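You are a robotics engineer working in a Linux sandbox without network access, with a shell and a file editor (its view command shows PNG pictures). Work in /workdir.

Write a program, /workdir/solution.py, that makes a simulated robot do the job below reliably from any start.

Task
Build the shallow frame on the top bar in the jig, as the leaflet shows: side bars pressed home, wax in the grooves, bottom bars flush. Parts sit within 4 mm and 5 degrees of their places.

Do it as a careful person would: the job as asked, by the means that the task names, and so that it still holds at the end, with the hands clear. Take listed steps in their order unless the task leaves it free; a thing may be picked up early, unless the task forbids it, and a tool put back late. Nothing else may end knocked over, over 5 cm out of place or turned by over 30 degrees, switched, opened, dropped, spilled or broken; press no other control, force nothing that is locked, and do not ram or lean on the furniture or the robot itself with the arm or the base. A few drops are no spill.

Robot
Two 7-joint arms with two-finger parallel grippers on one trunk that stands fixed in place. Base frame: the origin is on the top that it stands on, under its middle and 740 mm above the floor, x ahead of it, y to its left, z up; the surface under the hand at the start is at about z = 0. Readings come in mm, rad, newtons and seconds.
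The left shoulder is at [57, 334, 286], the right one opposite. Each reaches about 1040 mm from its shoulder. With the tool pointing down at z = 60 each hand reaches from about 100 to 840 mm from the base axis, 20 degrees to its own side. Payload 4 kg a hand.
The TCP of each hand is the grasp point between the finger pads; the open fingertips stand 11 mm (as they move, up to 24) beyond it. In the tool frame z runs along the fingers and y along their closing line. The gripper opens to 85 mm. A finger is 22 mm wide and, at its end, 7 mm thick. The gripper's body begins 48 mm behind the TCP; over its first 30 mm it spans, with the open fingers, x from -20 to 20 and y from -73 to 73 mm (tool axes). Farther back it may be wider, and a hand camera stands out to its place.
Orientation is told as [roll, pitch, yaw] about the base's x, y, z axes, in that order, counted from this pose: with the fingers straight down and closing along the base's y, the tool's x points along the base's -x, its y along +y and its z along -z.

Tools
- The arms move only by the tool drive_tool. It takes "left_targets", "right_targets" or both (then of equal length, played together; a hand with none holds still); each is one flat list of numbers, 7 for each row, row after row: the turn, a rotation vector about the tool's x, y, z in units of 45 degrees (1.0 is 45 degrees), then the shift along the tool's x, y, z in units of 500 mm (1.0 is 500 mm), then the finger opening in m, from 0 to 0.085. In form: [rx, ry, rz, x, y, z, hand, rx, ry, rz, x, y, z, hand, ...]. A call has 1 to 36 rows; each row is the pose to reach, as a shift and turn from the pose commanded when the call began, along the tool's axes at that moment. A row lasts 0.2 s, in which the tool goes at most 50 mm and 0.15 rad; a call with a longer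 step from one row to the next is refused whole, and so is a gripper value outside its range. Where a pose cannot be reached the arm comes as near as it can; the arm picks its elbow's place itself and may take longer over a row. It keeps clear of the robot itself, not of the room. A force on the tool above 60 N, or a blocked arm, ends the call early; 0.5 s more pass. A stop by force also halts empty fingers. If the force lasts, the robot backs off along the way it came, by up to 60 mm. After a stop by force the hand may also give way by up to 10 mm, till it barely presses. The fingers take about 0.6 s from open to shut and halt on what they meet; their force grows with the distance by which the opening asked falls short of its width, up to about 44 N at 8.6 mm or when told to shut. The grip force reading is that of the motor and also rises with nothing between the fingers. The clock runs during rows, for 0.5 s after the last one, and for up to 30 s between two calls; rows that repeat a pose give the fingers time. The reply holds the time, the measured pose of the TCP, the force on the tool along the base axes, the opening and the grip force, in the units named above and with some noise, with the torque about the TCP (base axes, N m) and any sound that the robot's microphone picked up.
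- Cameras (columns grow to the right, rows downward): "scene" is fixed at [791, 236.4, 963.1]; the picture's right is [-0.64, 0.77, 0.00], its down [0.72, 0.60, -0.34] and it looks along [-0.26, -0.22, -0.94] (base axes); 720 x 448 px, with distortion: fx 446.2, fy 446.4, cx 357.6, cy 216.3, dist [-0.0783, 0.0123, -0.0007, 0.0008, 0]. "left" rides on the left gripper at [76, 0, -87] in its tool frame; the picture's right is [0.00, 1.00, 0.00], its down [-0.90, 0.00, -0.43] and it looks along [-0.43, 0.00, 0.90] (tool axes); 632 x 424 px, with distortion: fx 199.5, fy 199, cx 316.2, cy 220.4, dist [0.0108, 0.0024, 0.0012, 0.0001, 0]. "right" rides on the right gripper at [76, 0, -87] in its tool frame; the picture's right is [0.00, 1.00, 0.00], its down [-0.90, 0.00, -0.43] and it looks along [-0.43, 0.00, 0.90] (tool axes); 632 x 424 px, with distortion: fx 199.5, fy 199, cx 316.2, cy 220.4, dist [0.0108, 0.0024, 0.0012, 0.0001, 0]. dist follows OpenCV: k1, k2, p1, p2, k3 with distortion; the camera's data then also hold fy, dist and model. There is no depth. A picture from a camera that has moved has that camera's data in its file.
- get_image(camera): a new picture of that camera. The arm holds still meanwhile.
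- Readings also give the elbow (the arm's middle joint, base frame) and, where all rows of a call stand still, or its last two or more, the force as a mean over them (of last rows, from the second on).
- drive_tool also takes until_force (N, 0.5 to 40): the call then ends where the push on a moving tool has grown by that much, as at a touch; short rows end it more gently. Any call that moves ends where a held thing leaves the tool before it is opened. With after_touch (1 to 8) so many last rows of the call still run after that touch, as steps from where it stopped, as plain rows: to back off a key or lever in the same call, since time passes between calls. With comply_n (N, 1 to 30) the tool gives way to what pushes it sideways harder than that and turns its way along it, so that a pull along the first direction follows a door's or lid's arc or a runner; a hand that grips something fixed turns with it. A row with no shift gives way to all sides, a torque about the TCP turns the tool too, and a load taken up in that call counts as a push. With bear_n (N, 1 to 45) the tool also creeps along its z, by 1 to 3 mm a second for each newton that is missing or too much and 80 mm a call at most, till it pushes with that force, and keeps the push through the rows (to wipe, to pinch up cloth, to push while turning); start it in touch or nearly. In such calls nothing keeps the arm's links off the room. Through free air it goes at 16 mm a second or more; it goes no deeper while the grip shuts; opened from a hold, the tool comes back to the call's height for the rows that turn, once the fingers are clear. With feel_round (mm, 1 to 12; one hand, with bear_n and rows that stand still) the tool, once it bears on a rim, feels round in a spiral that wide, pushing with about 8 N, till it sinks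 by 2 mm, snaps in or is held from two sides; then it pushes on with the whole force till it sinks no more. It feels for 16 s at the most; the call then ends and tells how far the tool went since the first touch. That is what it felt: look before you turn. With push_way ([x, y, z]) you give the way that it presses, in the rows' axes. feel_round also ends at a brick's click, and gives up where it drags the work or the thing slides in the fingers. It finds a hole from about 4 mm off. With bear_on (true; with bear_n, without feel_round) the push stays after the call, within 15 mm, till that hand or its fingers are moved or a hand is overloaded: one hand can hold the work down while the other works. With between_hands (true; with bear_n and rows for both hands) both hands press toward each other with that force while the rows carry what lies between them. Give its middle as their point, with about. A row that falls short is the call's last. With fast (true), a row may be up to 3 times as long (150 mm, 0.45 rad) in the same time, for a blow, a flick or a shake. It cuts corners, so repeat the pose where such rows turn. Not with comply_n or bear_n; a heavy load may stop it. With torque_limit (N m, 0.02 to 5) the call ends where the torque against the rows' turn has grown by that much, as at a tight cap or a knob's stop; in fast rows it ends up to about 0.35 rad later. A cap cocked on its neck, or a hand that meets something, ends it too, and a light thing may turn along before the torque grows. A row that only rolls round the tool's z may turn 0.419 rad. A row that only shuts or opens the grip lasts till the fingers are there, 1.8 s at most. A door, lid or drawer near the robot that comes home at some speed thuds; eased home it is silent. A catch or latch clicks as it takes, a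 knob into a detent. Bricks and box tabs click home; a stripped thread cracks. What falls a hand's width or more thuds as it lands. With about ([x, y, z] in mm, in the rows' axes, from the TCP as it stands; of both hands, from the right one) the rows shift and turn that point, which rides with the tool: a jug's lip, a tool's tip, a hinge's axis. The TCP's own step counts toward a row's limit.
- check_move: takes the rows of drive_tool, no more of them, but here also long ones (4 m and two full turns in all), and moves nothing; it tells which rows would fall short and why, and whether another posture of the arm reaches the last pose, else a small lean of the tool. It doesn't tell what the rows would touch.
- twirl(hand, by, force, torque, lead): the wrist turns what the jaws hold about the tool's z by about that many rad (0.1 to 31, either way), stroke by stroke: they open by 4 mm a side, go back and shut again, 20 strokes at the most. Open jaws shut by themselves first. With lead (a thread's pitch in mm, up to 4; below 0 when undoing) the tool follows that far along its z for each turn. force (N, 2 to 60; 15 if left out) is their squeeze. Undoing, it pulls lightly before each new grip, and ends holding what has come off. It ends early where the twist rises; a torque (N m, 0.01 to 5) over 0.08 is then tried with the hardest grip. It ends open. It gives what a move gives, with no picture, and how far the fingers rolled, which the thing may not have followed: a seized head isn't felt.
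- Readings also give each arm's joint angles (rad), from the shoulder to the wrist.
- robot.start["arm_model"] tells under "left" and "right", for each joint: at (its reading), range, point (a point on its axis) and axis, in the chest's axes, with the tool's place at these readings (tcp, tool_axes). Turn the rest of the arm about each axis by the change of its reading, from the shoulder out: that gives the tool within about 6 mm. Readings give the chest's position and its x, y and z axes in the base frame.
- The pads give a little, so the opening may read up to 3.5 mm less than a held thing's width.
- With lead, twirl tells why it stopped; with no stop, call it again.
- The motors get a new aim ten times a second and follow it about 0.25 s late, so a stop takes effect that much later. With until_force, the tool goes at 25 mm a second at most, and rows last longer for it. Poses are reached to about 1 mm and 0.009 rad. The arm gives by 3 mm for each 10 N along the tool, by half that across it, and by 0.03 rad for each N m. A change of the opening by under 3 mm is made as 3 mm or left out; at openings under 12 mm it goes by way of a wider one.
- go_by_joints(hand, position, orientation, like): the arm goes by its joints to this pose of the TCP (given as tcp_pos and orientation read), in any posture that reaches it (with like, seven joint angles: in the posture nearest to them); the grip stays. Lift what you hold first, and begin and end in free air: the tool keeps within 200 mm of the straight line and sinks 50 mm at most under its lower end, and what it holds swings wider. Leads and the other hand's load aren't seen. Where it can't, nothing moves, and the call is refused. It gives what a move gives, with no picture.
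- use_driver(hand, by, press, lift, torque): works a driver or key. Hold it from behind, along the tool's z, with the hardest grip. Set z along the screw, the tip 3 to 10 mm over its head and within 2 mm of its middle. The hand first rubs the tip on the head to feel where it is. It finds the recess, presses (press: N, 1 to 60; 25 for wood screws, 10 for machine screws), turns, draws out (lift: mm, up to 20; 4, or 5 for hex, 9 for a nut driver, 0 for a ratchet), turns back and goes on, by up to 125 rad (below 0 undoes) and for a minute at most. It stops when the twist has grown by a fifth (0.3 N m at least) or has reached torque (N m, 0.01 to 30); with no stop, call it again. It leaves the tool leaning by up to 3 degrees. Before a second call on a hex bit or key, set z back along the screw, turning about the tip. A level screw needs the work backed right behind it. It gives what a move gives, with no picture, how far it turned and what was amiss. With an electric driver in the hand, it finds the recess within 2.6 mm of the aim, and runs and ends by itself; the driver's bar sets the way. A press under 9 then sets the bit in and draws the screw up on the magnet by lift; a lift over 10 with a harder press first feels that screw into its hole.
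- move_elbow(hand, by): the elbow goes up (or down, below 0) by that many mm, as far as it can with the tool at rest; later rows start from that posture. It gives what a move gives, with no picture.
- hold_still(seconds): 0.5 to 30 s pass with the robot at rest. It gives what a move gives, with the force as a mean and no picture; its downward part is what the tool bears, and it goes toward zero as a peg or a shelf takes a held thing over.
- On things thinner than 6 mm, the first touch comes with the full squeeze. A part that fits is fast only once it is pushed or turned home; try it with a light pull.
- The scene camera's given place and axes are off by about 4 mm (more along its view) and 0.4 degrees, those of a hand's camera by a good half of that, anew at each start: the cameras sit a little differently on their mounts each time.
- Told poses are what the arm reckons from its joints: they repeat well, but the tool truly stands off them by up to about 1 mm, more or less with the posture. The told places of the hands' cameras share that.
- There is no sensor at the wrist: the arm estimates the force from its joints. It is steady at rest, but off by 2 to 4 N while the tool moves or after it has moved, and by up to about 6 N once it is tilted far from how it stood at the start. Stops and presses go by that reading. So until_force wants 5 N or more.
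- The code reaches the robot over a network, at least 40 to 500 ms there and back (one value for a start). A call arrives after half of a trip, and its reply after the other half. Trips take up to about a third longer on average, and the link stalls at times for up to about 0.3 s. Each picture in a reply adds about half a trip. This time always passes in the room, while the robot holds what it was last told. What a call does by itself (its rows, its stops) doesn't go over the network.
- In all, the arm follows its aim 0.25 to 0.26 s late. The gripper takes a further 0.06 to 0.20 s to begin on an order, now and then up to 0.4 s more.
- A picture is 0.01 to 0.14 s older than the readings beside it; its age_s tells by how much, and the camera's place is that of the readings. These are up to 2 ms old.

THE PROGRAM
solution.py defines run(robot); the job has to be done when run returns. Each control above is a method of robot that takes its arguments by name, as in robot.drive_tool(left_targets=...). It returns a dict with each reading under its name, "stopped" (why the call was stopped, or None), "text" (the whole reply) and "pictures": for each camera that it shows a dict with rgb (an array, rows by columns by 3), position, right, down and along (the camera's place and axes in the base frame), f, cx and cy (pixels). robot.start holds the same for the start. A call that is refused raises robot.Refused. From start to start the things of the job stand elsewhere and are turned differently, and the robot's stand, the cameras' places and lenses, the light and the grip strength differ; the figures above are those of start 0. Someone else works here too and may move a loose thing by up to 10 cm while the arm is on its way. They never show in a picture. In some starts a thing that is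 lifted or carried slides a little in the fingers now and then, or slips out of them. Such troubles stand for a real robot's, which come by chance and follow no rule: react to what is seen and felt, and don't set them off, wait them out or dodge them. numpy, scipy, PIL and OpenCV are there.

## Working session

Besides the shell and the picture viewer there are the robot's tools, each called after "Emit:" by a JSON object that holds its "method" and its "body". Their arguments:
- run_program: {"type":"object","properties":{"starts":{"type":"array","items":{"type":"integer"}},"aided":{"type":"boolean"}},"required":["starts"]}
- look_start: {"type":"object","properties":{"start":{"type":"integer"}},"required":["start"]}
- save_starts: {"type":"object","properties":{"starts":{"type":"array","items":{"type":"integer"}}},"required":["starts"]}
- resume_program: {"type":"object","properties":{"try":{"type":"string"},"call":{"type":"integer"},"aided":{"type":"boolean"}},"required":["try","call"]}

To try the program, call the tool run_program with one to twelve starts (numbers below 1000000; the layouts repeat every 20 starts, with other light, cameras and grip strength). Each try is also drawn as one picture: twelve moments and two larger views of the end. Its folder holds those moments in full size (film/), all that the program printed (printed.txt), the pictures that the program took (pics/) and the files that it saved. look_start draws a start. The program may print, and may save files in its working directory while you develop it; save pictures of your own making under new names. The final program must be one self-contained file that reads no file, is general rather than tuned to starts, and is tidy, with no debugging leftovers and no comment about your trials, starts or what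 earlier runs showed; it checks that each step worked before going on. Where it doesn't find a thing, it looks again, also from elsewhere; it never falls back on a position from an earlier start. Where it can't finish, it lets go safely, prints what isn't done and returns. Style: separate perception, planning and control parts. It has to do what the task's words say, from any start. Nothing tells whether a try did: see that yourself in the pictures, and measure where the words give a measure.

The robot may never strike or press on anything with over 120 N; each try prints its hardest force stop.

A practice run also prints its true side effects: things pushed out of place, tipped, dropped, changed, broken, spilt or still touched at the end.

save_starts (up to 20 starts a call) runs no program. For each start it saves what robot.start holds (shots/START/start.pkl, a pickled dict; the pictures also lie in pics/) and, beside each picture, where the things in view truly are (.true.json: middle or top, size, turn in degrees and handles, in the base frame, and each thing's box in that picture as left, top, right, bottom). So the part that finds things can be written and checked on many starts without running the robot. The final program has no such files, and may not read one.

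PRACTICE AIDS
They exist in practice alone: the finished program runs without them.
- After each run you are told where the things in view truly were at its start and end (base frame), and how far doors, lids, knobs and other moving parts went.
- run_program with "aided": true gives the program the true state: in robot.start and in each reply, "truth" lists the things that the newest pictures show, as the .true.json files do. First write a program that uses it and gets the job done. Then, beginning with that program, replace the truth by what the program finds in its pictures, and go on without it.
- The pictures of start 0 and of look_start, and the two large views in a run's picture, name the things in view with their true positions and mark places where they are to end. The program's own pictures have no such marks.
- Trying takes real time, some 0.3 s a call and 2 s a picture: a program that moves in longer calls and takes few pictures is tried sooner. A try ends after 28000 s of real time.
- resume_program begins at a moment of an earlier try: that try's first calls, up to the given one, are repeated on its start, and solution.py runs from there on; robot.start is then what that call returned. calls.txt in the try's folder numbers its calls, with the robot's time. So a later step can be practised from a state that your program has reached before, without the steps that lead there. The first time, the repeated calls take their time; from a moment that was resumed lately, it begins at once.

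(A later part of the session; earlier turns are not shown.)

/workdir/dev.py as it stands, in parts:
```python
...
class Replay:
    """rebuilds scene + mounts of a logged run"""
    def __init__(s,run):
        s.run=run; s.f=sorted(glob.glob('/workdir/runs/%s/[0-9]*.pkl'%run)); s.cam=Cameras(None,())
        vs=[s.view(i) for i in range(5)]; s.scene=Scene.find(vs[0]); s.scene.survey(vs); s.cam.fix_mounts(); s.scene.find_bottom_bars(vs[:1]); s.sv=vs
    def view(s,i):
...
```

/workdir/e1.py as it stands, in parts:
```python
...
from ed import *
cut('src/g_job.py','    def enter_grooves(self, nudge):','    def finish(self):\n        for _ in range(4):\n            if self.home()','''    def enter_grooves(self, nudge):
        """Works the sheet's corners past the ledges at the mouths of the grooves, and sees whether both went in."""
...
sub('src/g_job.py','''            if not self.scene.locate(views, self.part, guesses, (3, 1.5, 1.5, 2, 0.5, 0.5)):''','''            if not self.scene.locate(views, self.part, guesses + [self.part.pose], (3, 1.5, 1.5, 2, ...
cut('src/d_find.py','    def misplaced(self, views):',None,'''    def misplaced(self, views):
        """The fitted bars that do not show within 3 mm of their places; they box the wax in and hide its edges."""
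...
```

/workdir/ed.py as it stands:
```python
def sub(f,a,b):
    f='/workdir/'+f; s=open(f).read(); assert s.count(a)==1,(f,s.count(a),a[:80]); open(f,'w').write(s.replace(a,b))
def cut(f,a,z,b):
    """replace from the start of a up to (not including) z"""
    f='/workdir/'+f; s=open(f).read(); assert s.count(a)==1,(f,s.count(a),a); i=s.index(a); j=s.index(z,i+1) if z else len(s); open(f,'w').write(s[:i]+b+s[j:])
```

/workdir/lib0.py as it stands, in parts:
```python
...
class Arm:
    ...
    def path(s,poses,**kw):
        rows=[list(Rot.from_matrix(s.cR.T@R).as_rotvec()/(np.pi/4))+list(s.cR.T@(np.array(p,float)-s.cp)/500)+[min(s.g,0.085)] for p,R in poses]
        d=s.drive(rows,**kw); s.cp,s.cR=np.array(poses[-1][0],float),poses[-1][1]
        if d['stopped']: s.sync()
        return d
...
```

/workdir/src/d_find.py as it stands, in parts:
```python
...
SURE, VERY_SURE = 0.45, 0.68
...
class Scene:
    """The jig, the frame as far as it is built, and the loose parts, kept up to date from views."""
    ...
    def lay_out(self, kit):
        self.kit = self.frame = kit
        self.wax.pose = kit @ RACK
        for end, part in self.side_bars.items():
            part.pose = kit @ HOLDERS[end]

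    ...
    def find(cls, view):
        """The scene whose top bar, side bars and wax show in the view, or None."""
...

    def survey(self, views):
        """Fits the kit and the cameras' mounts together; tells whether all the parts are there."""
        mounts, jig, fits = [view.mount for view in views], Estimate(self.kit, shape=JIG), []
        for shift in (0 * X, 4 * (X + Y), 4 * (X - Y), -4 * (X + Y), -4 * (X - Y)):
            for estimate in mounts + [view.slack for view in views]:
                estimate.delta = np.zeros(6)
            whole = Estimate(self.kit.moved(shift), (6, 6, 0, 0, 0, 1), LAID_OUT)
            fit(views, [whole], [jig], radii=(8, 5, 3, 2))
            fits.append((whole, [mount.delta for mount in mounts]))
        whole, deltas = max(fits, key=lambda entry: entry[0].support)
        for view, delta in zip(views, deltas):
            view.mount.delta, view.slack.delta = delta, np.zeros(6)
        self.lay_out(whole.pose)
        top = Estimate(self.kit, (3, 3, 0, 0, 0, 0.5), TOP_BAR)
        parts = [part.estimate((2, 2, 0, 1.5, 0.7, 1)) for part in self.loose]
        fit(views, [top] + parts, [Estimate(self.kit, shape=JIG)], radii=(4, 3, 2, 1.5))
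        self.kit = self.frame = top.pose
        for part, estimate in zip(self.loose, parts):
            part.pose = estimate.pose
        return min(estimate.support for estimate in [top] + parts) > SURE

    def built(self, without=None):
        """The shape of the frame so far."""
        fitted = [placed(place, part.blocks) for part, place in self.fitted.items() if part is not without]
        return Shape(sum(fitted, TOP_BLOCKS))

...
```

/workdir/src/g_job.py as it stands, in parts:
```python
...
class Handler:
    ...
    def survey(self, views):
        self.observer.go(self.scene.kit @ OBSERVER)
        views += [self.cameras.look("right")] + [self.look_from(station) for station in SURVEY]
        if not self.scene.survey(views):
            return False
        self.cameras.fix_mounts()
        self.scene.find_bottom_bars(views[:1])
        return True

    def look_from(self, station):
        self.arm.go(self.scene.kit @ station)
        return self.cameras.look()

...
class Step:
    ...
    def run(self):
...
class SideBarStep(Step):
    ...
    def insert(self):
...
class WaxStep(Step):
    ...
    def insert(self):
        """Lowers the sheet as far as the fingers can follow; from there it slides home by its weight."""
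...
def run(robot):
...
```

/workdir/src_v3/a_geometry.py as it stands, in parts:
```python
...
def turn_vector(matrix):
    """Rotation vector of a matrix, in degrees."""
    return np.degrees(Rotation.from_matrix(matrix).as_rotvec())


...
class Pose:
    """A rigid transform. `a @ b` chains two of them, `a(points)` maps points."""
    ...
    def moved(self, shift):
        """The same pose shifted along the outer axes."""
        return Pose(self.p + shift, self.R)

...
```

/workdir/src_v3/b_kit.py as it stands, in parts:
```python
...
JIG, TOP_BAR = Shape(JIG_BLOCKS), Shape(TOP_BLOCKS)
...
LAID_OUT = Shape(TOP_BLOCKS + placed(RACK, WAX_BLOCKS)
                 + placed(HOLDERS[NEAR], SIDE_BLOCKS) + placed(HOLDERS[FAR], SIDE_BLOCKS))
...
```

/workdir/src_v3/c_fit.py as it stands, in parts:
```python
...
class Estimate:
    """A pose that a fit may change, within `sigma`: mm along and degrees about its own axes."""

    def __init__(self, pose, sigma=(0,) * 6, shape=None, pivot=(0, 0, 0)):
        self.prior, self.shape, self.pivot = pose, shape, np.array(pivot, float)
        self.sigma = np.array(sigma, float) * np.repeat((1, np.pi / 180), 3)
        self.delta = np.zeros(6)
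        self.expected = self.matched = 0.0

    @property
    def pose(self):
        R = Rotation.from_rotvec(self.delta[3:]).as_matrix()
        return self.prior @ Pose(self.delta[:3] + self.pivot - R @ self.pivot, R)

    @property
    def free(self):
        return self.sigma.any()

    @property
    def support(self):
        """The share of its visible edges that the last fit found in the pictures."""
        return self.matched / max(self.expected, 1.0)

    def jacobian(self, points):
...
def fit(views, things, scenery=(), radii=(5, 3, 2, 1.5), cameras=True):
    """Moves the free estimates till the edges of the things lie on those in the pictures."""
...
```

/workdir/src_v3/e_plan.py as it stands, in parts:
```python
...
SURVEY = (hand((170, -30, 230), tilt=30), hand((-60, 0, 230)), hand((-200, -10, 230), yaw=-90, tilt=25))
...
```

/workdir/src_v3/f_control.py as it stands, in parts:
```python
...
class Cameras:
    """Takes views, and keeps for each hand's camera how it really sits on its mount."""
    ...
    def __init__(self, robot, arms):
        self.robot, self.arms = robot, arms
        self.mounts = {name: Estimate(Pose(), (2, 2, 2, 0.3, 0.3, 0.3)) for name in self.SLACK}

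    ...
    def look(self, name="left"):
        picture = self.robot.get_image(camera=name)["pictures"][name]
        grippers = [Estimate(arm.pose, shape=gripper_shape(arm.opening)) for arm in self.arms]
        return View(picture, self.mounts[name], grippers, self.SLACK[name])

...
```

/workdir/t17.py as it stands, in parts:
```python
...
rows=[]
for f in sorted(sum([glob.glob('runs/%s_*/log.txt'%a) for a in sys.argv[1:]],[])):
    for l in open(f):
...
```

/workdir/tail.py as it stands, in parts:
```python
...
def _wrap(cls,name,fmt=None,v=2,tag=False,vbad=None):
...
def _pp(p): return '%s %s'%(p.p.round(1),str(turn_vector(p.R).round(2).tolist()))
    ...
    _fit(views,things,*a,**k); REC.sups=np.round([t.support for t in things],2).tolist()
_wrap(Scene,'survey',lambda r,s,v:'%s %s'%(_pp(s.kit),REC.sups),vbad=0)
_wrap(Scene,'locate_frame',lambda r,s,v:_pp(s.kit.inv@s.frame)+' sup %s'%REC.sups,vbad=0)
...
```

View /workdir/v/a.png

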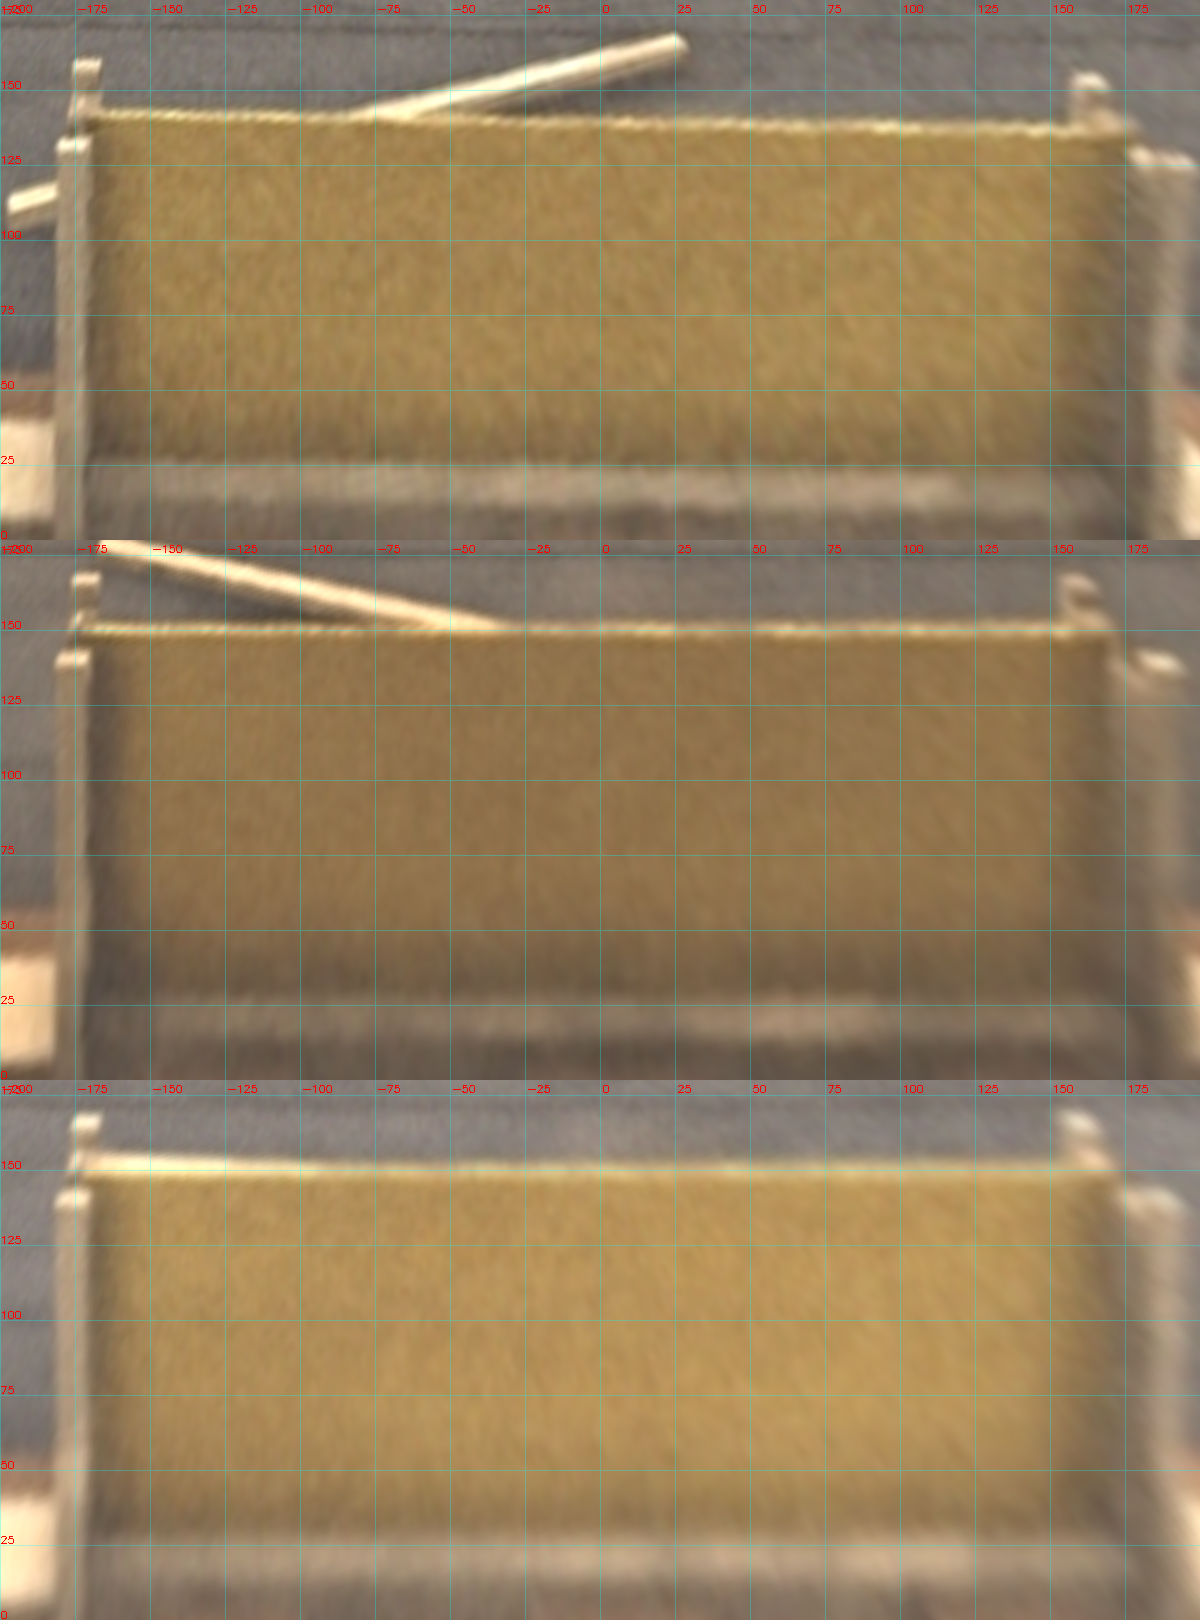

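```bash
cd /workdir && rm -f v/a.png && cat > t31.py <<'EOF'
exec(open('dev.py').read())
import sys
from multiprocessing import Pool
def one(run):
    try: R=Replay(run)
    except Exception as e: return run+' '+repr(e)
    sc=R.scene
    out=run+' '
    for n in ('left','right'):
        m=R.cam.mounts[n].pose; out+='%s %s %s '%(n,m.p.round(1),turn_vector(m.R).round(2))
    sup=[]
    for v in R.sv:
        e=Estimate(sc.kit,(0,)*6,LAID_OUT); fit([v],[e],[Estimate(sc.kit,shape=JIG)],radii=(1.5,),cameras=False); sup.append(round(e.support,2))
    return out+str(sup)
runs=[os.path.basename(d) for d in sorted(glob.glob('runs/03[1-6]_*'))]
with Pool(os.cpu_count()) as p:
    for o in p.imap(one,runs): print(o)
EOF
nproc; OMP_NUM_THREADS=1 python t31.py; grep -n survey runs/036_start142/log.txt; grep -n "locate_frame\|locate_held" runs/036_start142/log.txt | cut -c1-200 | head -20
```

```text
2
031_start12 left [0.8 1.6 0.3] [-0.12  0.22 -0.02] right [ 0.3 -0.  -3.3] [ 0.07  0.11 -0.22] [np.float64(0.81), np.float64(0.69), np.float64(0.72), np.float64(0.78), np.float64(0.71)]
031_start18 left [ 1.6 -2.   2.2] [-0.28 -0.19 -0.18] right [2.8 1.4 1.9] [-0.06 -0.15  0.1 ] [np.float64(0.82), np.float64(0.73), np.float64(0.76), np.float64(0.76), np.float64(0.72)]
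031_start2 left [ 0.2  2.3 -3.6] [-0.15  0.16  0.06] right [-0.1  1.2 -0. ] [-0.15  0.1   0.11] [np.float64(0.75), np.float64(0.62), np.float64(0.75), np.float64(0.79), np.float64(0.75)]
031_start3 left [0.5 2.6 1.8] [-0.13 -0.25 -0.22] right [ 1.3 -2.2  0.9] [0.24 0.08 0.03] [np.float64(0.8), np.float64(0.65), np.float64(0.76), np.float64(0.77), np.float64(0.79)]
031_start31 left [-0.4  0.6  1.8] [-0.14  0.18 -0.1 ] right [ 0.5 -1.2  1.8] [-0.06  0.27  0.09] [np.float64(0.82), np.float64(0.66), np.float64(0.79), np.float64(0.76), np.float64(0.81)]
031_start34 left [-0.  -0.4  1.4] [0.03 0.06 0.13] right [ 3.   0.5 -4.1] [-0.08  0.06 -0.28] [np.float64(0.82), np.float64(0.68), np.float64(0.77), np.float64(0.78), np.float64(0.78)]
032_start40 left [ 2.2  0.  -1.5] [0.17 0.17 0.09] right [ 2.   2.2 -2.8] [-0.18 -0.14  0.22] [np.float64(0.82), np.float64(0.63), np.float64(0.78), np.float64(0.78), np.float64(0.73)]
032_start41 left [-0.6  0.7  2.7] [ 0.06 -0.12  0.13] right [ 2.6 -0.8  5.6] [ 0.05 -0.41 -0.11] [np.float64(0.78), np.float64(0.62), np.float64(0.78), np.float64(0.77), np.float64(0.74)]
032_start42 left [ 2.9  2.  -0.7] [ 0.06  0.11 -0.14] right [ 2.7 -2.8 -0.6] [-0.05 -0.11  0.02] [np.float64(0.79), np.float64(0.67), np.float64(0.77), np.float64(0.77), np.float64(0.74)]
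032_start43 left [-0.9  2.1 -1.4] [-0.13 -0.08 -0.07] right [ 2.5 -0.4  3.2] [ 0.05 -0.24 -0.  ] [np.float64(0.75), np.float64(0.7), np.float64(0.65), np.float64(0.78), np.float64(0.72)]
032_start44 left [ 1.8  3.4 -0.8] [-0.02  0.02  0.02] right [ 0.8 -1.1  1.5] [-0.   -0.06  0.16] [np.float64(0.78), np.float64(0.63), np.float64(0.72), np.float64(0.77), np.float64(0.78)]
032_start45 left [2.7 0.2 2.6] [ 0.02 -0.13  0.09] right [ 1.5  0.4 -0.7] [-0.02 -0.11  0.09] [np.float64(0.77), np.float64(0.63), np.float64(0.76), np.float64(0.76), np.float64(0.69)]
032_start46 left [ 0.3  2.2 -3.4] [ 0.08 -0.03  0.05] right [0.2 0.6 1.1] [-0.04 -0.06  0.09] [np.float64(0.78), np.float64(0.64), np.float64(0.75), np.float64(0.76), np.float64(0.8)]
032_start47 left [ 1.5 -1.2 -0.8] [ 0.08  0.11 -0.34] right [-1.7 -0.5  1.1] [-0.17 -0.11 -0.22] [np.float64(0.73), np.float64(0.65), np.float64(0.78), np.float64(0.78), np.float64(0.75)]
032_start48 left [2.6 1.2 1.7] [ 0.14  0.04 -0.01] right [ 0.8  0.5 -4.9] [-0.13  0.13 -0.08] [np.float64(0.78), np.float64(0.62), np.float64(0.71), np.float64(0.78), np.float64(0.75)]
032_start49 left [-1.7 -0.1 -2.2] [-0.07 -0.08 -0.16] right [2.3 0.2 4.4] [-0.01 -0.09 -0.03] [np.float64(0.72), np.float64(0.68), np.float64(0.69), np.float64(0.78), np.float64(0.68)]
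032_start52 left [ 2.6  0.6 -1.1] [-0.37 -0.01 -0.19] right [ 1.8 -0.1 -3.6] [-0.2  -0.08  0.1 ] [np.float64(0.81), np.float64(0.7), np.float64(0.77), np.float64(0.79), np.float64(0.77)]
032_start54 left [ 0.7  2.4 -2. ] [-0.19 -0.18 -0.17] right [-0.   0.4  5.9] [ 0.16 -0.22 -0.09] [np.float64(0.82), np.float64(0.64), np.float64(0.77), np.float64(0.77), np.float64(0.75)]
033_start0 left [ 1.6 -2.6  2.1] [-0.14  0.2   0.03] right [ 1.2  1.  -0.7] [-0.15 -0.06 -0.62] [np.float64(0.8), np.float64(0.55), np.float64(0.74), np.float64(0.76), np.float64(0.72)]
033_start12 left [0.9 1.8 0.2] [-0.03  0.25 -0.05] right [ 0.3 -1.3 -3.1] [-0.1   0.15 -0.23] [np.float64(0.8), np.float64(0.68), np.float64(0.76), np.float64(0.77), np.float64(0.73)]
034_start1 left [ 1.7 -0.5 -1.3] [-0.08  0.09 -0.38] right [ 1.2 -2.6 -0.6] [0.18 0.   0.17] [np.float64(0.74), np.float64(0.64), np.float64(0.75), np.float64(0.77), np.float64(0.71)]
034_start12 left [0.8 2.  0.3] [-0.05  0.22  0.01] right [ 0.4 -1.6 -3.4] [-0.12  0.12 -0.19] [np.float64(0.8), np.float64(0.69), np.float64(0.74), np.float64(0.79), np.float64(0.73)]
034_start18 left [ 0.8 -2.5  2.2] [-0.27  0.01 -0.07] right [3.4 0.5 1.7] [-0.06 -0.04  0.03] [np.float64(0.82), np.float64(0.73), np.float64(0.77), np.float64(0.77), np.float64(0.77)]
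034_start23 left [1.  0.2 1.3] [ 0.04 -0.07 -0.05] right [ 1.2 -3.1 -1.1] [0.22 0.09 0.05] [np.float64(0.75), np.float64(0.58), np.float64(0.72), np.float64(0.77), np.float64(0.73)]
034_start3 left [0.7 3.  1.4] [-0.14 -0.29 -0.31] right [ 1.8 -3.9  1.4] [ 0.02 -0.02  0.02] [np.float64(0.81), np.float64(0.71), np.float64(0.77), np.float64(0.78), np.float64(0.82)]
034_start34 left [-0.  -0.1  1.2] [0.05 0.02 0.13] right [ 2.9  0.2 -4. ] [-0.15  0.1  -0.25] [np.float64(0.8), np.float64(0.69), np.float64(0.78), np.float64(0.77), np.float64(0.81)]
034_start38 left [2.1 4.9 1.6] [-0.19 -0.   -0.22] right [ 1.7 -0.4 -6.6] [-0.2  -0.07 -0.21] [np.float64(0.82), np.float64(0.74), np.float64(0.77), np.float64(0.76), np.float64(0.75)]
034_start44 left [ 1.9  3.2 -0.5] [-0.04  0.03  0.02] right [ 1.1 -0.   1.7] [ 0.06 -0.08  0.06] [np.float64(0.77), np.float64(0.67), np.float64(0.74), np.float64(0.77), np.float64(0.76)]
035_start40 left [ 2.3 -0.3 -1.5] [0.13 0.18 0.07] right [ 1.8  2.2 -2.6] [-0.16 -0.09  0.23] [np.float64(0.81), np.float64(0.65), np.float64(0.77), np.float64(0.77), np.float64(0.72)]
035_start42 left [ 2.8  1.9 -0.8] [ 0.05  0.09 -0.1 ] right [ 3.1 -2.3 -0.6] [ 0.03 -0.15 -0.04] [np.float64(0.81), np.float64(0.67), np.float64(0.75), np.float64(0.77), np.float64(0.72)]
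035_start43 left [-1.   1.9 -1.5] [-0.18 -0.11  0.03] right [ 2.2 -0.9  2.8] [ 0.04 -0.23  0.12] [np.float64(0.76), np.float64(0.68), np.float64(0.73), np.float64(0.77), np.float64(0.79)]
035_start45 left [2.8 0.7 2.7] [ 0.06 -0.1   0.03] right [ 1.5 -0.1  0.2] [-0.13 -0.07  0.08] [np.float64(0.77), np.float64(0.62), np.float64(0.77), np.float64(0.76), np.float64(0.68)]
035_start49 left [-1.7 -0.2 -2.4] [-0.07 -0.13 -0.14] right [2.6 0.5 4. ] [ 0.02 -0.16 -0.03] [np.float64(0.72), np.float64(0.69), np.float64(0.72), np.float64(0.78), np.float64(0.69)]
035_start52 left [ 2.5  0.  -1.3] [-0.42  0.04 -0.19] right [ 2.1 -0.1 -3.5] [-0.23 -0.05  0.17] [np.float64(0.83), np.float64(0.67), np.float64(0.79), np.float64(0.79), np.float64(0.79)]
035_start54 left [ 1.3  2.3 -2. ] [-0.23 -0.17 -0.25] right [-0.1 -0.5  5.9] [ 0.  -0.2 -0.1] [np.float64(0.82), np.float64(0.69), np.float64(0.72), np.float64(0.78), np.float64(0.77)]
036_start141 left [0.6 0.2 3.3] [ 0.24 -0.23 -0.09] right [0.8 0.3 4.6] [ 0.09 -0.18 -0.21] [np.float64(0.79), np.float64(0.61), np.float64(0.78), np.float64(0.77), np.float64(0.78)]
036_start142 left [-1.6 -0.4 -0.4] [-0.09 -0.35 -0.64] right [-11.9  -4.5  11.1] [0.63 1.91 1.41] [np.float64(0.76), np.float64(0.49), np.float64(0.79), np.float64(0.78), np.float64(0.81)]
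036_start143 left [ 0.4 -1.6 -3.3] [-0.24  0.1   0.01] right [ 1.   3.3 -4. ] [ 0.02 -0.09 -0.09] [np.float64(0.67), np.float64(0.67), np.float64(0.71), np.float64(0.77), np.float64(0.7)]
036_start145 left [ 3.  1. -5.] [-0.09  0.29  0.  ] right [ 0.4 -0.8 -1. ] [-0.19 -0.22 -0.07] [np.float64(0.73), np.float64(0.63), np.float64(0.75), np.float64(0.77), np.float64(0.67)]
036_start146 left [-0.4  1.3  4.3] [ 0.27  0.25 -0.17] right [ 0.3 -1.9 -0.2] [-0.11  0.15  0.04] [np.float64(0.79), np.float64(0.65), np.float64(0.77), np.float64(0.76), np.float64(0.75)]
036_start147 left [ 2.1 -0.6 -4.7] [-0.12  0.12 -0.  ] right [ 3.3  1.1 -0.1] [-0.31 -0.28 -0.11] [np.float64(0.71), np.float64(0.68), np.float64(0.71), np.float64(0.78), np.float64(0.69)]
036_start148 left [ 1.2 -1.   0.1] [-0.24  0.25 -0.12] right [ 2.1 -1.1  3.7] [-0.1   0.13  0.07] [np.float64(0.8), np.float64(0.67), np.float64(0.79), np.float64(0.77), np.float64(0.81)]
036_start149 left [ 1.1  0.5 -0.2] [-0.28  0.37 -0.01] right [ 1.7 -2.  -1. ] [-0.19  0.15  0.26] [np.float64(0.78), np.float64(0.68), np.float64(0.76), np.float64(0.77), np.float64(0.77)]
036_start150 left [ 1.9 -0.5 -1.1] [-0.07  0.07 -0.54] right [ 1.1 -0.3 -0.7] [ 0.25 -0.12  0.2 ] [np.float64(0.8), np.float64(0.58), np.float64(0.75), np.float64(0.78), np.float64(0.82)]
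036_start151 left [ 1.5 -1.1  5.7] [-0.05 -0.23  0.02] right [ 0.8 -0.5  0.4] [-0.12 -0.    0.01] [np.float64(0.71), np.float64(0.67), np.float64(0.76), np.float64(0.77), np.float64(0.66)]
11:33#14 survey -> True [578.4  34.    0. ] [0.0, 0.0, -0.25] [0.91, 0.93, 0.78, 0.93]
30:52#25 locate_frame -> True [ 0.5 -1.  -0.1] [-0.0, 0.02, -0.1] sup [0.84]
32:52#25 locate_held -> True side bar sup 0.88 centre [752.7  57.1 123. ] rel [174.3  24.7  53.2] [-0.31, -0.51, 0.14] | [755.0, 57.0, 122.0] y0.0 t0 z[52.0, 192.0]
62:94#51 locate_frame -> True [ 0.9 -1.  -0.1] [-0.23, -0.02, -0.17] sup [0.77]
64:94#51 locate_held -> True side bar sup 0.85 centre [405.6  59.5 119.4] rel [-174.9   24.5   49.6] [-0.44, 0.81, -39.54] | [406.0, 57.0, 119.0] y140.0 t1 z[50.0, 189.0]
93:127#76 locate_frame -> True [ 1.1 -1.4 -0.1] [-0.01, 0.09, -0.3] sup [0.64]
95:127#76 locate_held -> True wax sheet sup 0.91 centre [558.2  -2.3 218.5] rel [-21.7 -34.8 156.5] [0.4, 0.35, 0.43] | [559.0, -6.0, 233.0] y-180.0 t0 z[170.0, 296.0]
172:213#126 locate_frame -> True [ 1.  -1.8 -0.2] [-0.66, 0.14, -0.35] sup [0.76]
174:213#126 locate_held -> True wax sheet sup 0.92 centre [560.   -2.9 221.1] rel [-20.5 -36.6 158.8] [1.17, 0.81, 0.64] | [561.0, -5.0, 235.0] y-180.0 t0 z[172.0, 298.0]
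181:222#133 locate_frame -> True [ 1.2 -2.  -0.3] [-0.56, 0.19, -0.38] sup [0.72]
183:222#133 locate_held -> True wax sheet sup 0.92 centre [580.   34.9 202.6] rel [ -0.1   1.4 140.9] [0.39, -0.16, 0.18] | [580.0, 32.0, 215.0] y180.0 t1 z[150.0, 279.0]
190:233#140 locate_frame -> True [ 0.9 -2.1 -0.1] [-0.26, 0.05, -0.24] sup [0.61]
202:247#149 locate_frame -> True [ 0.9 -0.6 -0.1] [-0.37, 0.02, 0.1] sup [0.66]
214:262#158 locate_frame -> True [ 0.2 -0.6 -0.1] [-0.34, -0.01, 0.1] sup [0.63]
226:277#167 locate_frame -> True [ 0.1 -0.7 -0.1] [-0.34, 0.02, 0.05] sup [0.62]
```

```bash
cd /workdir && cat > e2.py <<'EOF'
import sys; sys.path.insert(0,'/workdir')
from ed import *
cut('src/d_find.py','    def survey(self, views):','    def built(self','''    def survey(self, views, side_view):
        """Fits the kit and the cameras' mounts together; tells whether all the parts are there."""
        shifts = np.array([0 * X, X + Y, X - Y, -X - Y, Y - X])
        kits = [Estimate(self.kit.moved(4 * shift), (6, 6, 0, 0, 0, 1), LAID_OUT) for shift in shifts]
        self.lay_out(self._calibrate(views, kits, 0 * shifts, (8, 5, 3, 2)))
        self._calibrate([side_view], [Estimate(self.kit, shape=LAID_OUT) for _ in shifts], 3 * shifts, (3, 2, 2, 1.5))
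        top = Estimate(self.kit, (3, 3, 0, 0, 0, 0.5), TOP_BAR)
        parts = [part.estimate((2, 2, 0, 1.5, 0.7, 1)) for part in self.loose]
        fit(views + [side_view], [top] + parts, [Estimate(self.kit, shape=JIG)], radii=(3, 2, 2, 1.5))
        self.kit = self.frame = top.pose
        for part, estimate in zip(self.loose, parts):
            part.pose = estimate.pose
        return (min(estimate.support for estimate in [top] + parts) > SURE
                and max(views[0].mount.strain, side_view.mount.strain) < 5.5)

    def _calibrate(self, views, kits, mount_shifts, radii):
        """Fits one camera's mount from several guesses, keeps the best, and gives the kit's pose with that."""
        mount, fits = views[0].mount, []
        for kit, shift in zip(kits, mount_shifts):
            mount.delta = np.r_[shift, 0, 0, 0]
            fit(views, [kit], [Estimate(self.kit, shape=JIG)], radii)
            fits.append((kit.support - 0.01 * mount.strain, kit.pose, mount.delta))
            for view in views:
                view.slack.delta = np.zeros(6)
        _, pose, mount.delta = max(fits, key=lambda entry: entry[0])
        return pose

''')
sub('src/c_fit.py','''    @property
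    def support(self):''','''    @property
    def strain(self):
        """How far the fit has moved it, in units of sigma."""
        return np.linalg.norm(self.delta / np.maximum(self.sigma, 1e-12))

    @property
    def support(self):''')
sub('src/f_control.py','(2, 2, 2, 0.3, 0.3, 0.3)','(2, 2, 3, 0.3, 0.3, 0.3)')
sub('src/g_job.py','''        views += [self.cameras.look("right")] + [self.look_from(station) for station in SURVEY]
        if not self.scene.survey(views):
''','''        side_view = self.cameras.look("right")
        if not self.scene.survey(views + [self.look_from(station) for station in SURVEY], side_view):
''')
sub('dev.py','s.scene.survey(vs);','s.ok=s.scene.survey(vs[:1]+vs[2:],vs[1]);')
sub('tail.py',"_wrap(Scene,'survey',lambda r,s,v:'%s %s'%(_pp(s.kit),REC.sups),vbad=0)","_wrap(Scene,'survey',lambda r,s,v,w:'%s %s strain %.1f %.1f'%(_pp(s.kit),REC.sups,v[0].mount.strain,w.mount.strain),vbad=0)")
EOF
python e2.py; cat > t32.py <<'EOF'
exec(open('dev.py').read())
import sys,zlib
from multiprocessing import Pool
K=float(sys.argv[1])
class R0(Replay):
    def __init__(s,run):
        s.f=sorted(glob.glob('/workdir/runs/%s/[0-9]*.pkl'%run)); s.cam=Cameras(None,())
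def one(run):
    R=R0(run); vs=[R.view(i) for i in range(5)]
    rng=np.random.default_rng(zlib.crc32(run.encode())+int(sys.argv[3]))
    err={n:Pose(K*rng.normal(size=3)*(2,2,3),Rotation.from_rotvec(np.radians(K*0.22*rng.normal(size=3))).as_matrix()) for n in ('left','right')}
    for i,v in enumerate(vs): v.told=v.told@err['right' if i==1 else 'left']
    t=time.time()
    sc=Scene.find(vs[0])
    if sc is None: return run+' NOT FOUND'
    ok=sc.survey(vs[:1]+vs[2:],vs[1]); t=time.time()-t
    out='%s %s %.0fs '%(run,'ok ' if ok else 'BAD',t)
    for n in ('left','right'):
        m=err[n]@R.cam.mounts[n].pose; out+='%s %s %s s%.1f '%(n[0],m.p.round(1),turn_vector(m.R).round(2),R.cam.mounts[n].strain)
    sup=[]
    for v in vs[:3]:
        es=[Estimate(sc.kit,(0,)*6,TOP_BAR)]+[p.estimate() for p in sc.loose]; fit([v],es,[Estimate(sc.kit,shape=JIG)],radii=(1.5,),cameras=False); sup.append(round(float(sum(e.matched for e in es)/sum(e.expected for e in es)),2))
    return out+str(sup)+' %s %.2f'%(sc.kit.p[:2].round(1),turn_vector(sc.kit.R)[2])
runs=[os.path.basename(d) for d in sorted(glob.glob('runs/%s_*'%sys.argv[2]))]
with Pool(os.cpu_count()) as p:
    for o in p.imap(one,runs): print(o)
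EOF
OMP_NUM_THREADS=1 python t32.py 0 '03[1256]' 0
```

```text
031_start12 ok  2s l [0.8 1.6 0.2] [-0.12  0.22 -0.02] s1.2 r [ 0.3  0.  -3.4] [ 0.07  0.1  -0.22] s1.4 [0.96, 0.9, 0.9] [480.4  32.1] -0.01
031_start18 ok  2s l [ 1.6 -2.   2.3] [-0.28 -0.18 -0.18] s2.0 r [2.9 1.4 1.9] [-0.06 -0.15  0.1 ] s1.8 [0.95, 0.88, 0.9] [529.8  33.3] -0.03
031_start2 ok  2s l [ 0.2  2.3 -3.7] [-0.15  0.16  0.06] s1.9 r [-0.1  1.1 -0.2] [-0.16  0.09  0.12] s0.9 [0.91, 0.79, 0.9] [579.6  32.5] -0.04
031_start3 ok  2s l [0.5 2.7 1.9] [-0.12 -0.25 -0.22] s1.9 r [ 1.4 -2.2  1. ] [0.24 0.08 0.02] s1.6 [0.95, 0.82, 0.91] [578.6  31.6] -0.04
031_start31 ok  2s l [-0.3  0.7  1.8] [-0.14  0.19 -0.11] s1.1 r [ 0.5 -1.2  2. ] [-0.06  0.27  0.1 ] s1.4 [0.95, 0.85, 0.94] [578.9  31.8] -0.04
031_start34 ok  3s l [-0.1 -0.4  1.3] [0.03 0.06 0.15] s0.7 r [ 2.9  0.6 -4.4] [-0.08  0.05 -0.26] s2.3 [0.96, 0.84, 0.91] [479.5  32.4] 0.05
032_start40 ok  2s l [ 2.2  0.  -1.6] [0.17 0.17 0.09] s1.5 r [ 2.   2.1 -2.9] [-0.19 -0.14  0.22] s2.1 [0.95, 0.87, 0.91] [580.8  32. ] 0.07
032_start41 ok  3s l [-0.6  0.7  2.8] [ 0.05 -0.11  0.11] s1.2 r [ 2.5 -0.8  6. ] [ 0.05 -0.38 -0.11] s2.7 [0.93, 0.8, 0.92] [579.5  32.3] 0.07
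032_start42 ok  3s l [ 2.9  2.  -0.7] [ 0.06  0.11 -0.14] s1.9 r [ 2.8 -2.8 -0.6] [-0.05 -0.12  0.02] s2.0 [0.93, 0.91, 0.9] [579.3  32.3] -0.00
032_start43 ok  3s l [-0.9  2.  -1.3] [-0.14 -0.07 -0.06] s1.3 r [ 2.6 -0.   3.3] [ 0.09 -0.23 -0.02] s1.9 [0.88, 0.85, 0.89] [579.3  32.7] 0.05
032_start44 ok  2s l [ 1.8  3.3 -0.8] [-0.03  0.02  0.03] s1.9 r [ 0.7 -1.   1.5] [ 0.02 -0.06  0.16] s1.0 [0.89, 0.86, 0.86] [580.   32.7] 0.16
032_start45 ok  3s l [2.7 0.2 2.6] [ 0.02 -0.13  0.1 ] s1.7 r [ 1.4  0.4 -0.7] [-0.01 -0.1   0.09] s0.9 [0.92, 0.8, 0.9] [580.2  32.1] -0.02
032_start46 ok  2s l [ 0.3  2.2 -3.4] [ 0.1  -0.03  0.05] s1.7 r [0.2 0.6 1.1] [-0.04 -0.05  0.09] s0.6 [0.93, 0.82, 0.9] [579.5  32.3] 0.00
032_start47 ok  3s l [ 1.4 -1.3 -0.8] [ 0.08  0.11 -0.34] s1.6 r [-1.6 -0.6  1.1] [-0.18 -0.11 -0.22] s1.4 [0.89, 0.83, 0.92] [580.3  32.3] -0.03
032_start48 ok  2s l [2.5 1.1 1.7] [ 0.13  0.03 -0.  ] s1.6 r [ 0.6  0.7 -5.3] [-0.13  0.12 -0.07] s1.9 [0.92, 0.83, 0.87] [580.   31.2] 0.01
032_start49 ok  3s l [-1.6  0.  -2.2] [-0.05 -0.09 -0.18] s1.3 r [2.7 0.  4.8] [-0.01 -0.12 -0.02] s2.1 [0.86, 0.83, 0.89] [579.4  32.5] -0.05
032_start52 ok  3s l [ 2.5  0.5 -1.1] [-0.38 -0.02 -0.18] s1.9 r [ 1.9  0.1 -3.9] [-0.2  -0.1   0.09] s1.8 [0.97, 0.86, 0.92] [480.2  33.2] 0.01
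032_start54 ok  2s l [ 0.8  2.4 -2. ] [-0.19 -0.16 -0.19] s1.8 r [0.1 0.1 6.2] [ 0.12 -0.21 -0.1 ] s2.2 [0.96, 0.85, 0.92] [480.   31.1] 0.08
035_start40 ok  3s l [ 2.2 -0.3 -1.6] [0.12 0.18 0.08] s1.5 r [ 1.7  2.2 -2.6] [-0.15 -0.09  0.23] s1.9 [0.95, 0.86, 0.91] [580.7  32. ] 0.07
035_start42 ok  3s l [ 2.9  1.9 -0.8] [ 0.06  0.08 -0.1 ] s1.8 r [ 3.1 -2.1 -0.7] [ 0.05 -0.15 -0.04] s2.0 [0.93, 0.89, 0.89] [579.2  32.3] -0.05
035_start43 ok  3s l [-1.   1.9 -1.5] [-0.18 -0.1   0.04] s1.4 r [ 2.2 -1.   2.9] [ 0.03 -0.22  0.12] s1.8 [0.89, 0.84, 0.88] [579.3  32.9] -0.03
035_start45 ok  2s l [2.8 0.6 2.8] [ 0.06 -0.09  0.04] s1.7 r [ 1.5 -0.1  0.1] [-0.14 -0.06  0.09] s0.9 [0.9, 0.8, 0.89] [580.5  32.3] 0.06
035_start49 ok  3s l [-1.6 -0.1 -2.5] [-0.07 -0.12 -0.17] s1.4 r [2.6 0.4 4.2] [ 0.01 -0.14 -0.04] s2.0 [0.87, 0.85, 0.88] [579.1  32.2] -0.07
035_start52 ok  2s l [ 2.5 -0.  -1.4] [-0.43  0.03 -0.18] s2.1 r [ 2.  -0.  -3.7] [-0.23 -0.06  0.18] s1.9 [0.97, 0.83, 0.94] [480.2  33.5] 0.03
035_start54 ok  3s l [ 1.3  2.4 -2. ] [-0.22 -0.15 -0.26] s2.0 r [ 0.1 -0.6  6.4] [ 0.02 -0.19 -0.1 ] s2.3 [0.96, 0.85, 0.89] [480.3  31.3] 0.14
036_start141 ok  2s l [0.6 0.3 3.4] [ 0.24 -0.22 -0.11] s1.6 r [0.9 0.4 4.8] [ 0.1  -0.18 -0.23] s2.0 [0.94, 0.84, 0.91] [580.3  31.9] 0.04
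036_start142 ok  3s l [-2.2  0.5 -0.7] [-0.01 -0.29 -0.64] s2.6 r [ 5.5 -2.  -4.4] [-0.09 -0.27  0.11] s3.4 [0.91, 0.89, 0.94] [578.4  33.6] -0.22
036_start143 ok  3s l [ 0.4 -1.6 -3.4] [-0.24  0.1   0.03] s1.7 r [ 0.9  3.3 -4.4] [ 0.   -0.1  -0.07] s2.3 [0.84, 0.83, 0.86] [580.2  32. ] -0.05
036_start145 ok  3s l [ 3.   0.9 -5.1] [-0.1   0.29  0.02] s2.5 r [ 0.2 -0.7 -1.1] [-0.18 -0.22 -0.05] s1.1 [0.92, 0.76, 0.94] [580.3  31.8] 0.00
036_start146 ok  2s l [-0.4  1.3  4.4] [ 0.27  0.26 -0.17] s2.1 r [ 0.3 -1.9 -0.1] [-0.12  0.15  0.04] s1.2 [0.92, 0.88, 0.91] [579.2  31.7] -0.06
036_start147 ok  3s l [ 2.  -0.6 -4.7] [-0.12  0.13  0.  ] s2.0 r [ 3.4  1.  -0.1] [-0.31 -0.27 -0.11] s2.3 [0.89, 0.89, 0.91] [580.5  30.8] -0.05
036_start148 ok  2s l [ 1.3 -0.9  0.2] [-0.24  0.26 -0.13] s1.5 r [ 2.2 -1.   3.8] [-0.1   0.13  0.06] s1.9 [0.93, 0.87, 0.92] [579.5  31.9] -0.08
036_start149 ok  3s l [ 1.1  0.5 -0.2] [-0.28  0.37 -0.02] s1.7 r [ 1.7 -2.  -1.1] [-0.18  0.14  0.28] s1.8 [0.92, 0.87, 0.91] [580.   32.1] -0.03
036_start150 ok  3s l [ 1.9 -0.5 -1.2] [-0.07  0.06 -0.53] s2.1 r [ 1.2 -0.3 -0.8] [ 0.26 -0.13  0.21] s1.3 [0.92, 0.82, 0.89] [580.3  31.6] -0.10
036_start151 ok  3s l [ 1.4 -1.1  5.8] [-0.05 -0.23  0.02] s2.3 r [ 0.8 -0.5  0.4] [-0.13 -0.    0.01] s0.7 [0.88, 0.82, 0.9] [579.2  32.2] 0.04
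```

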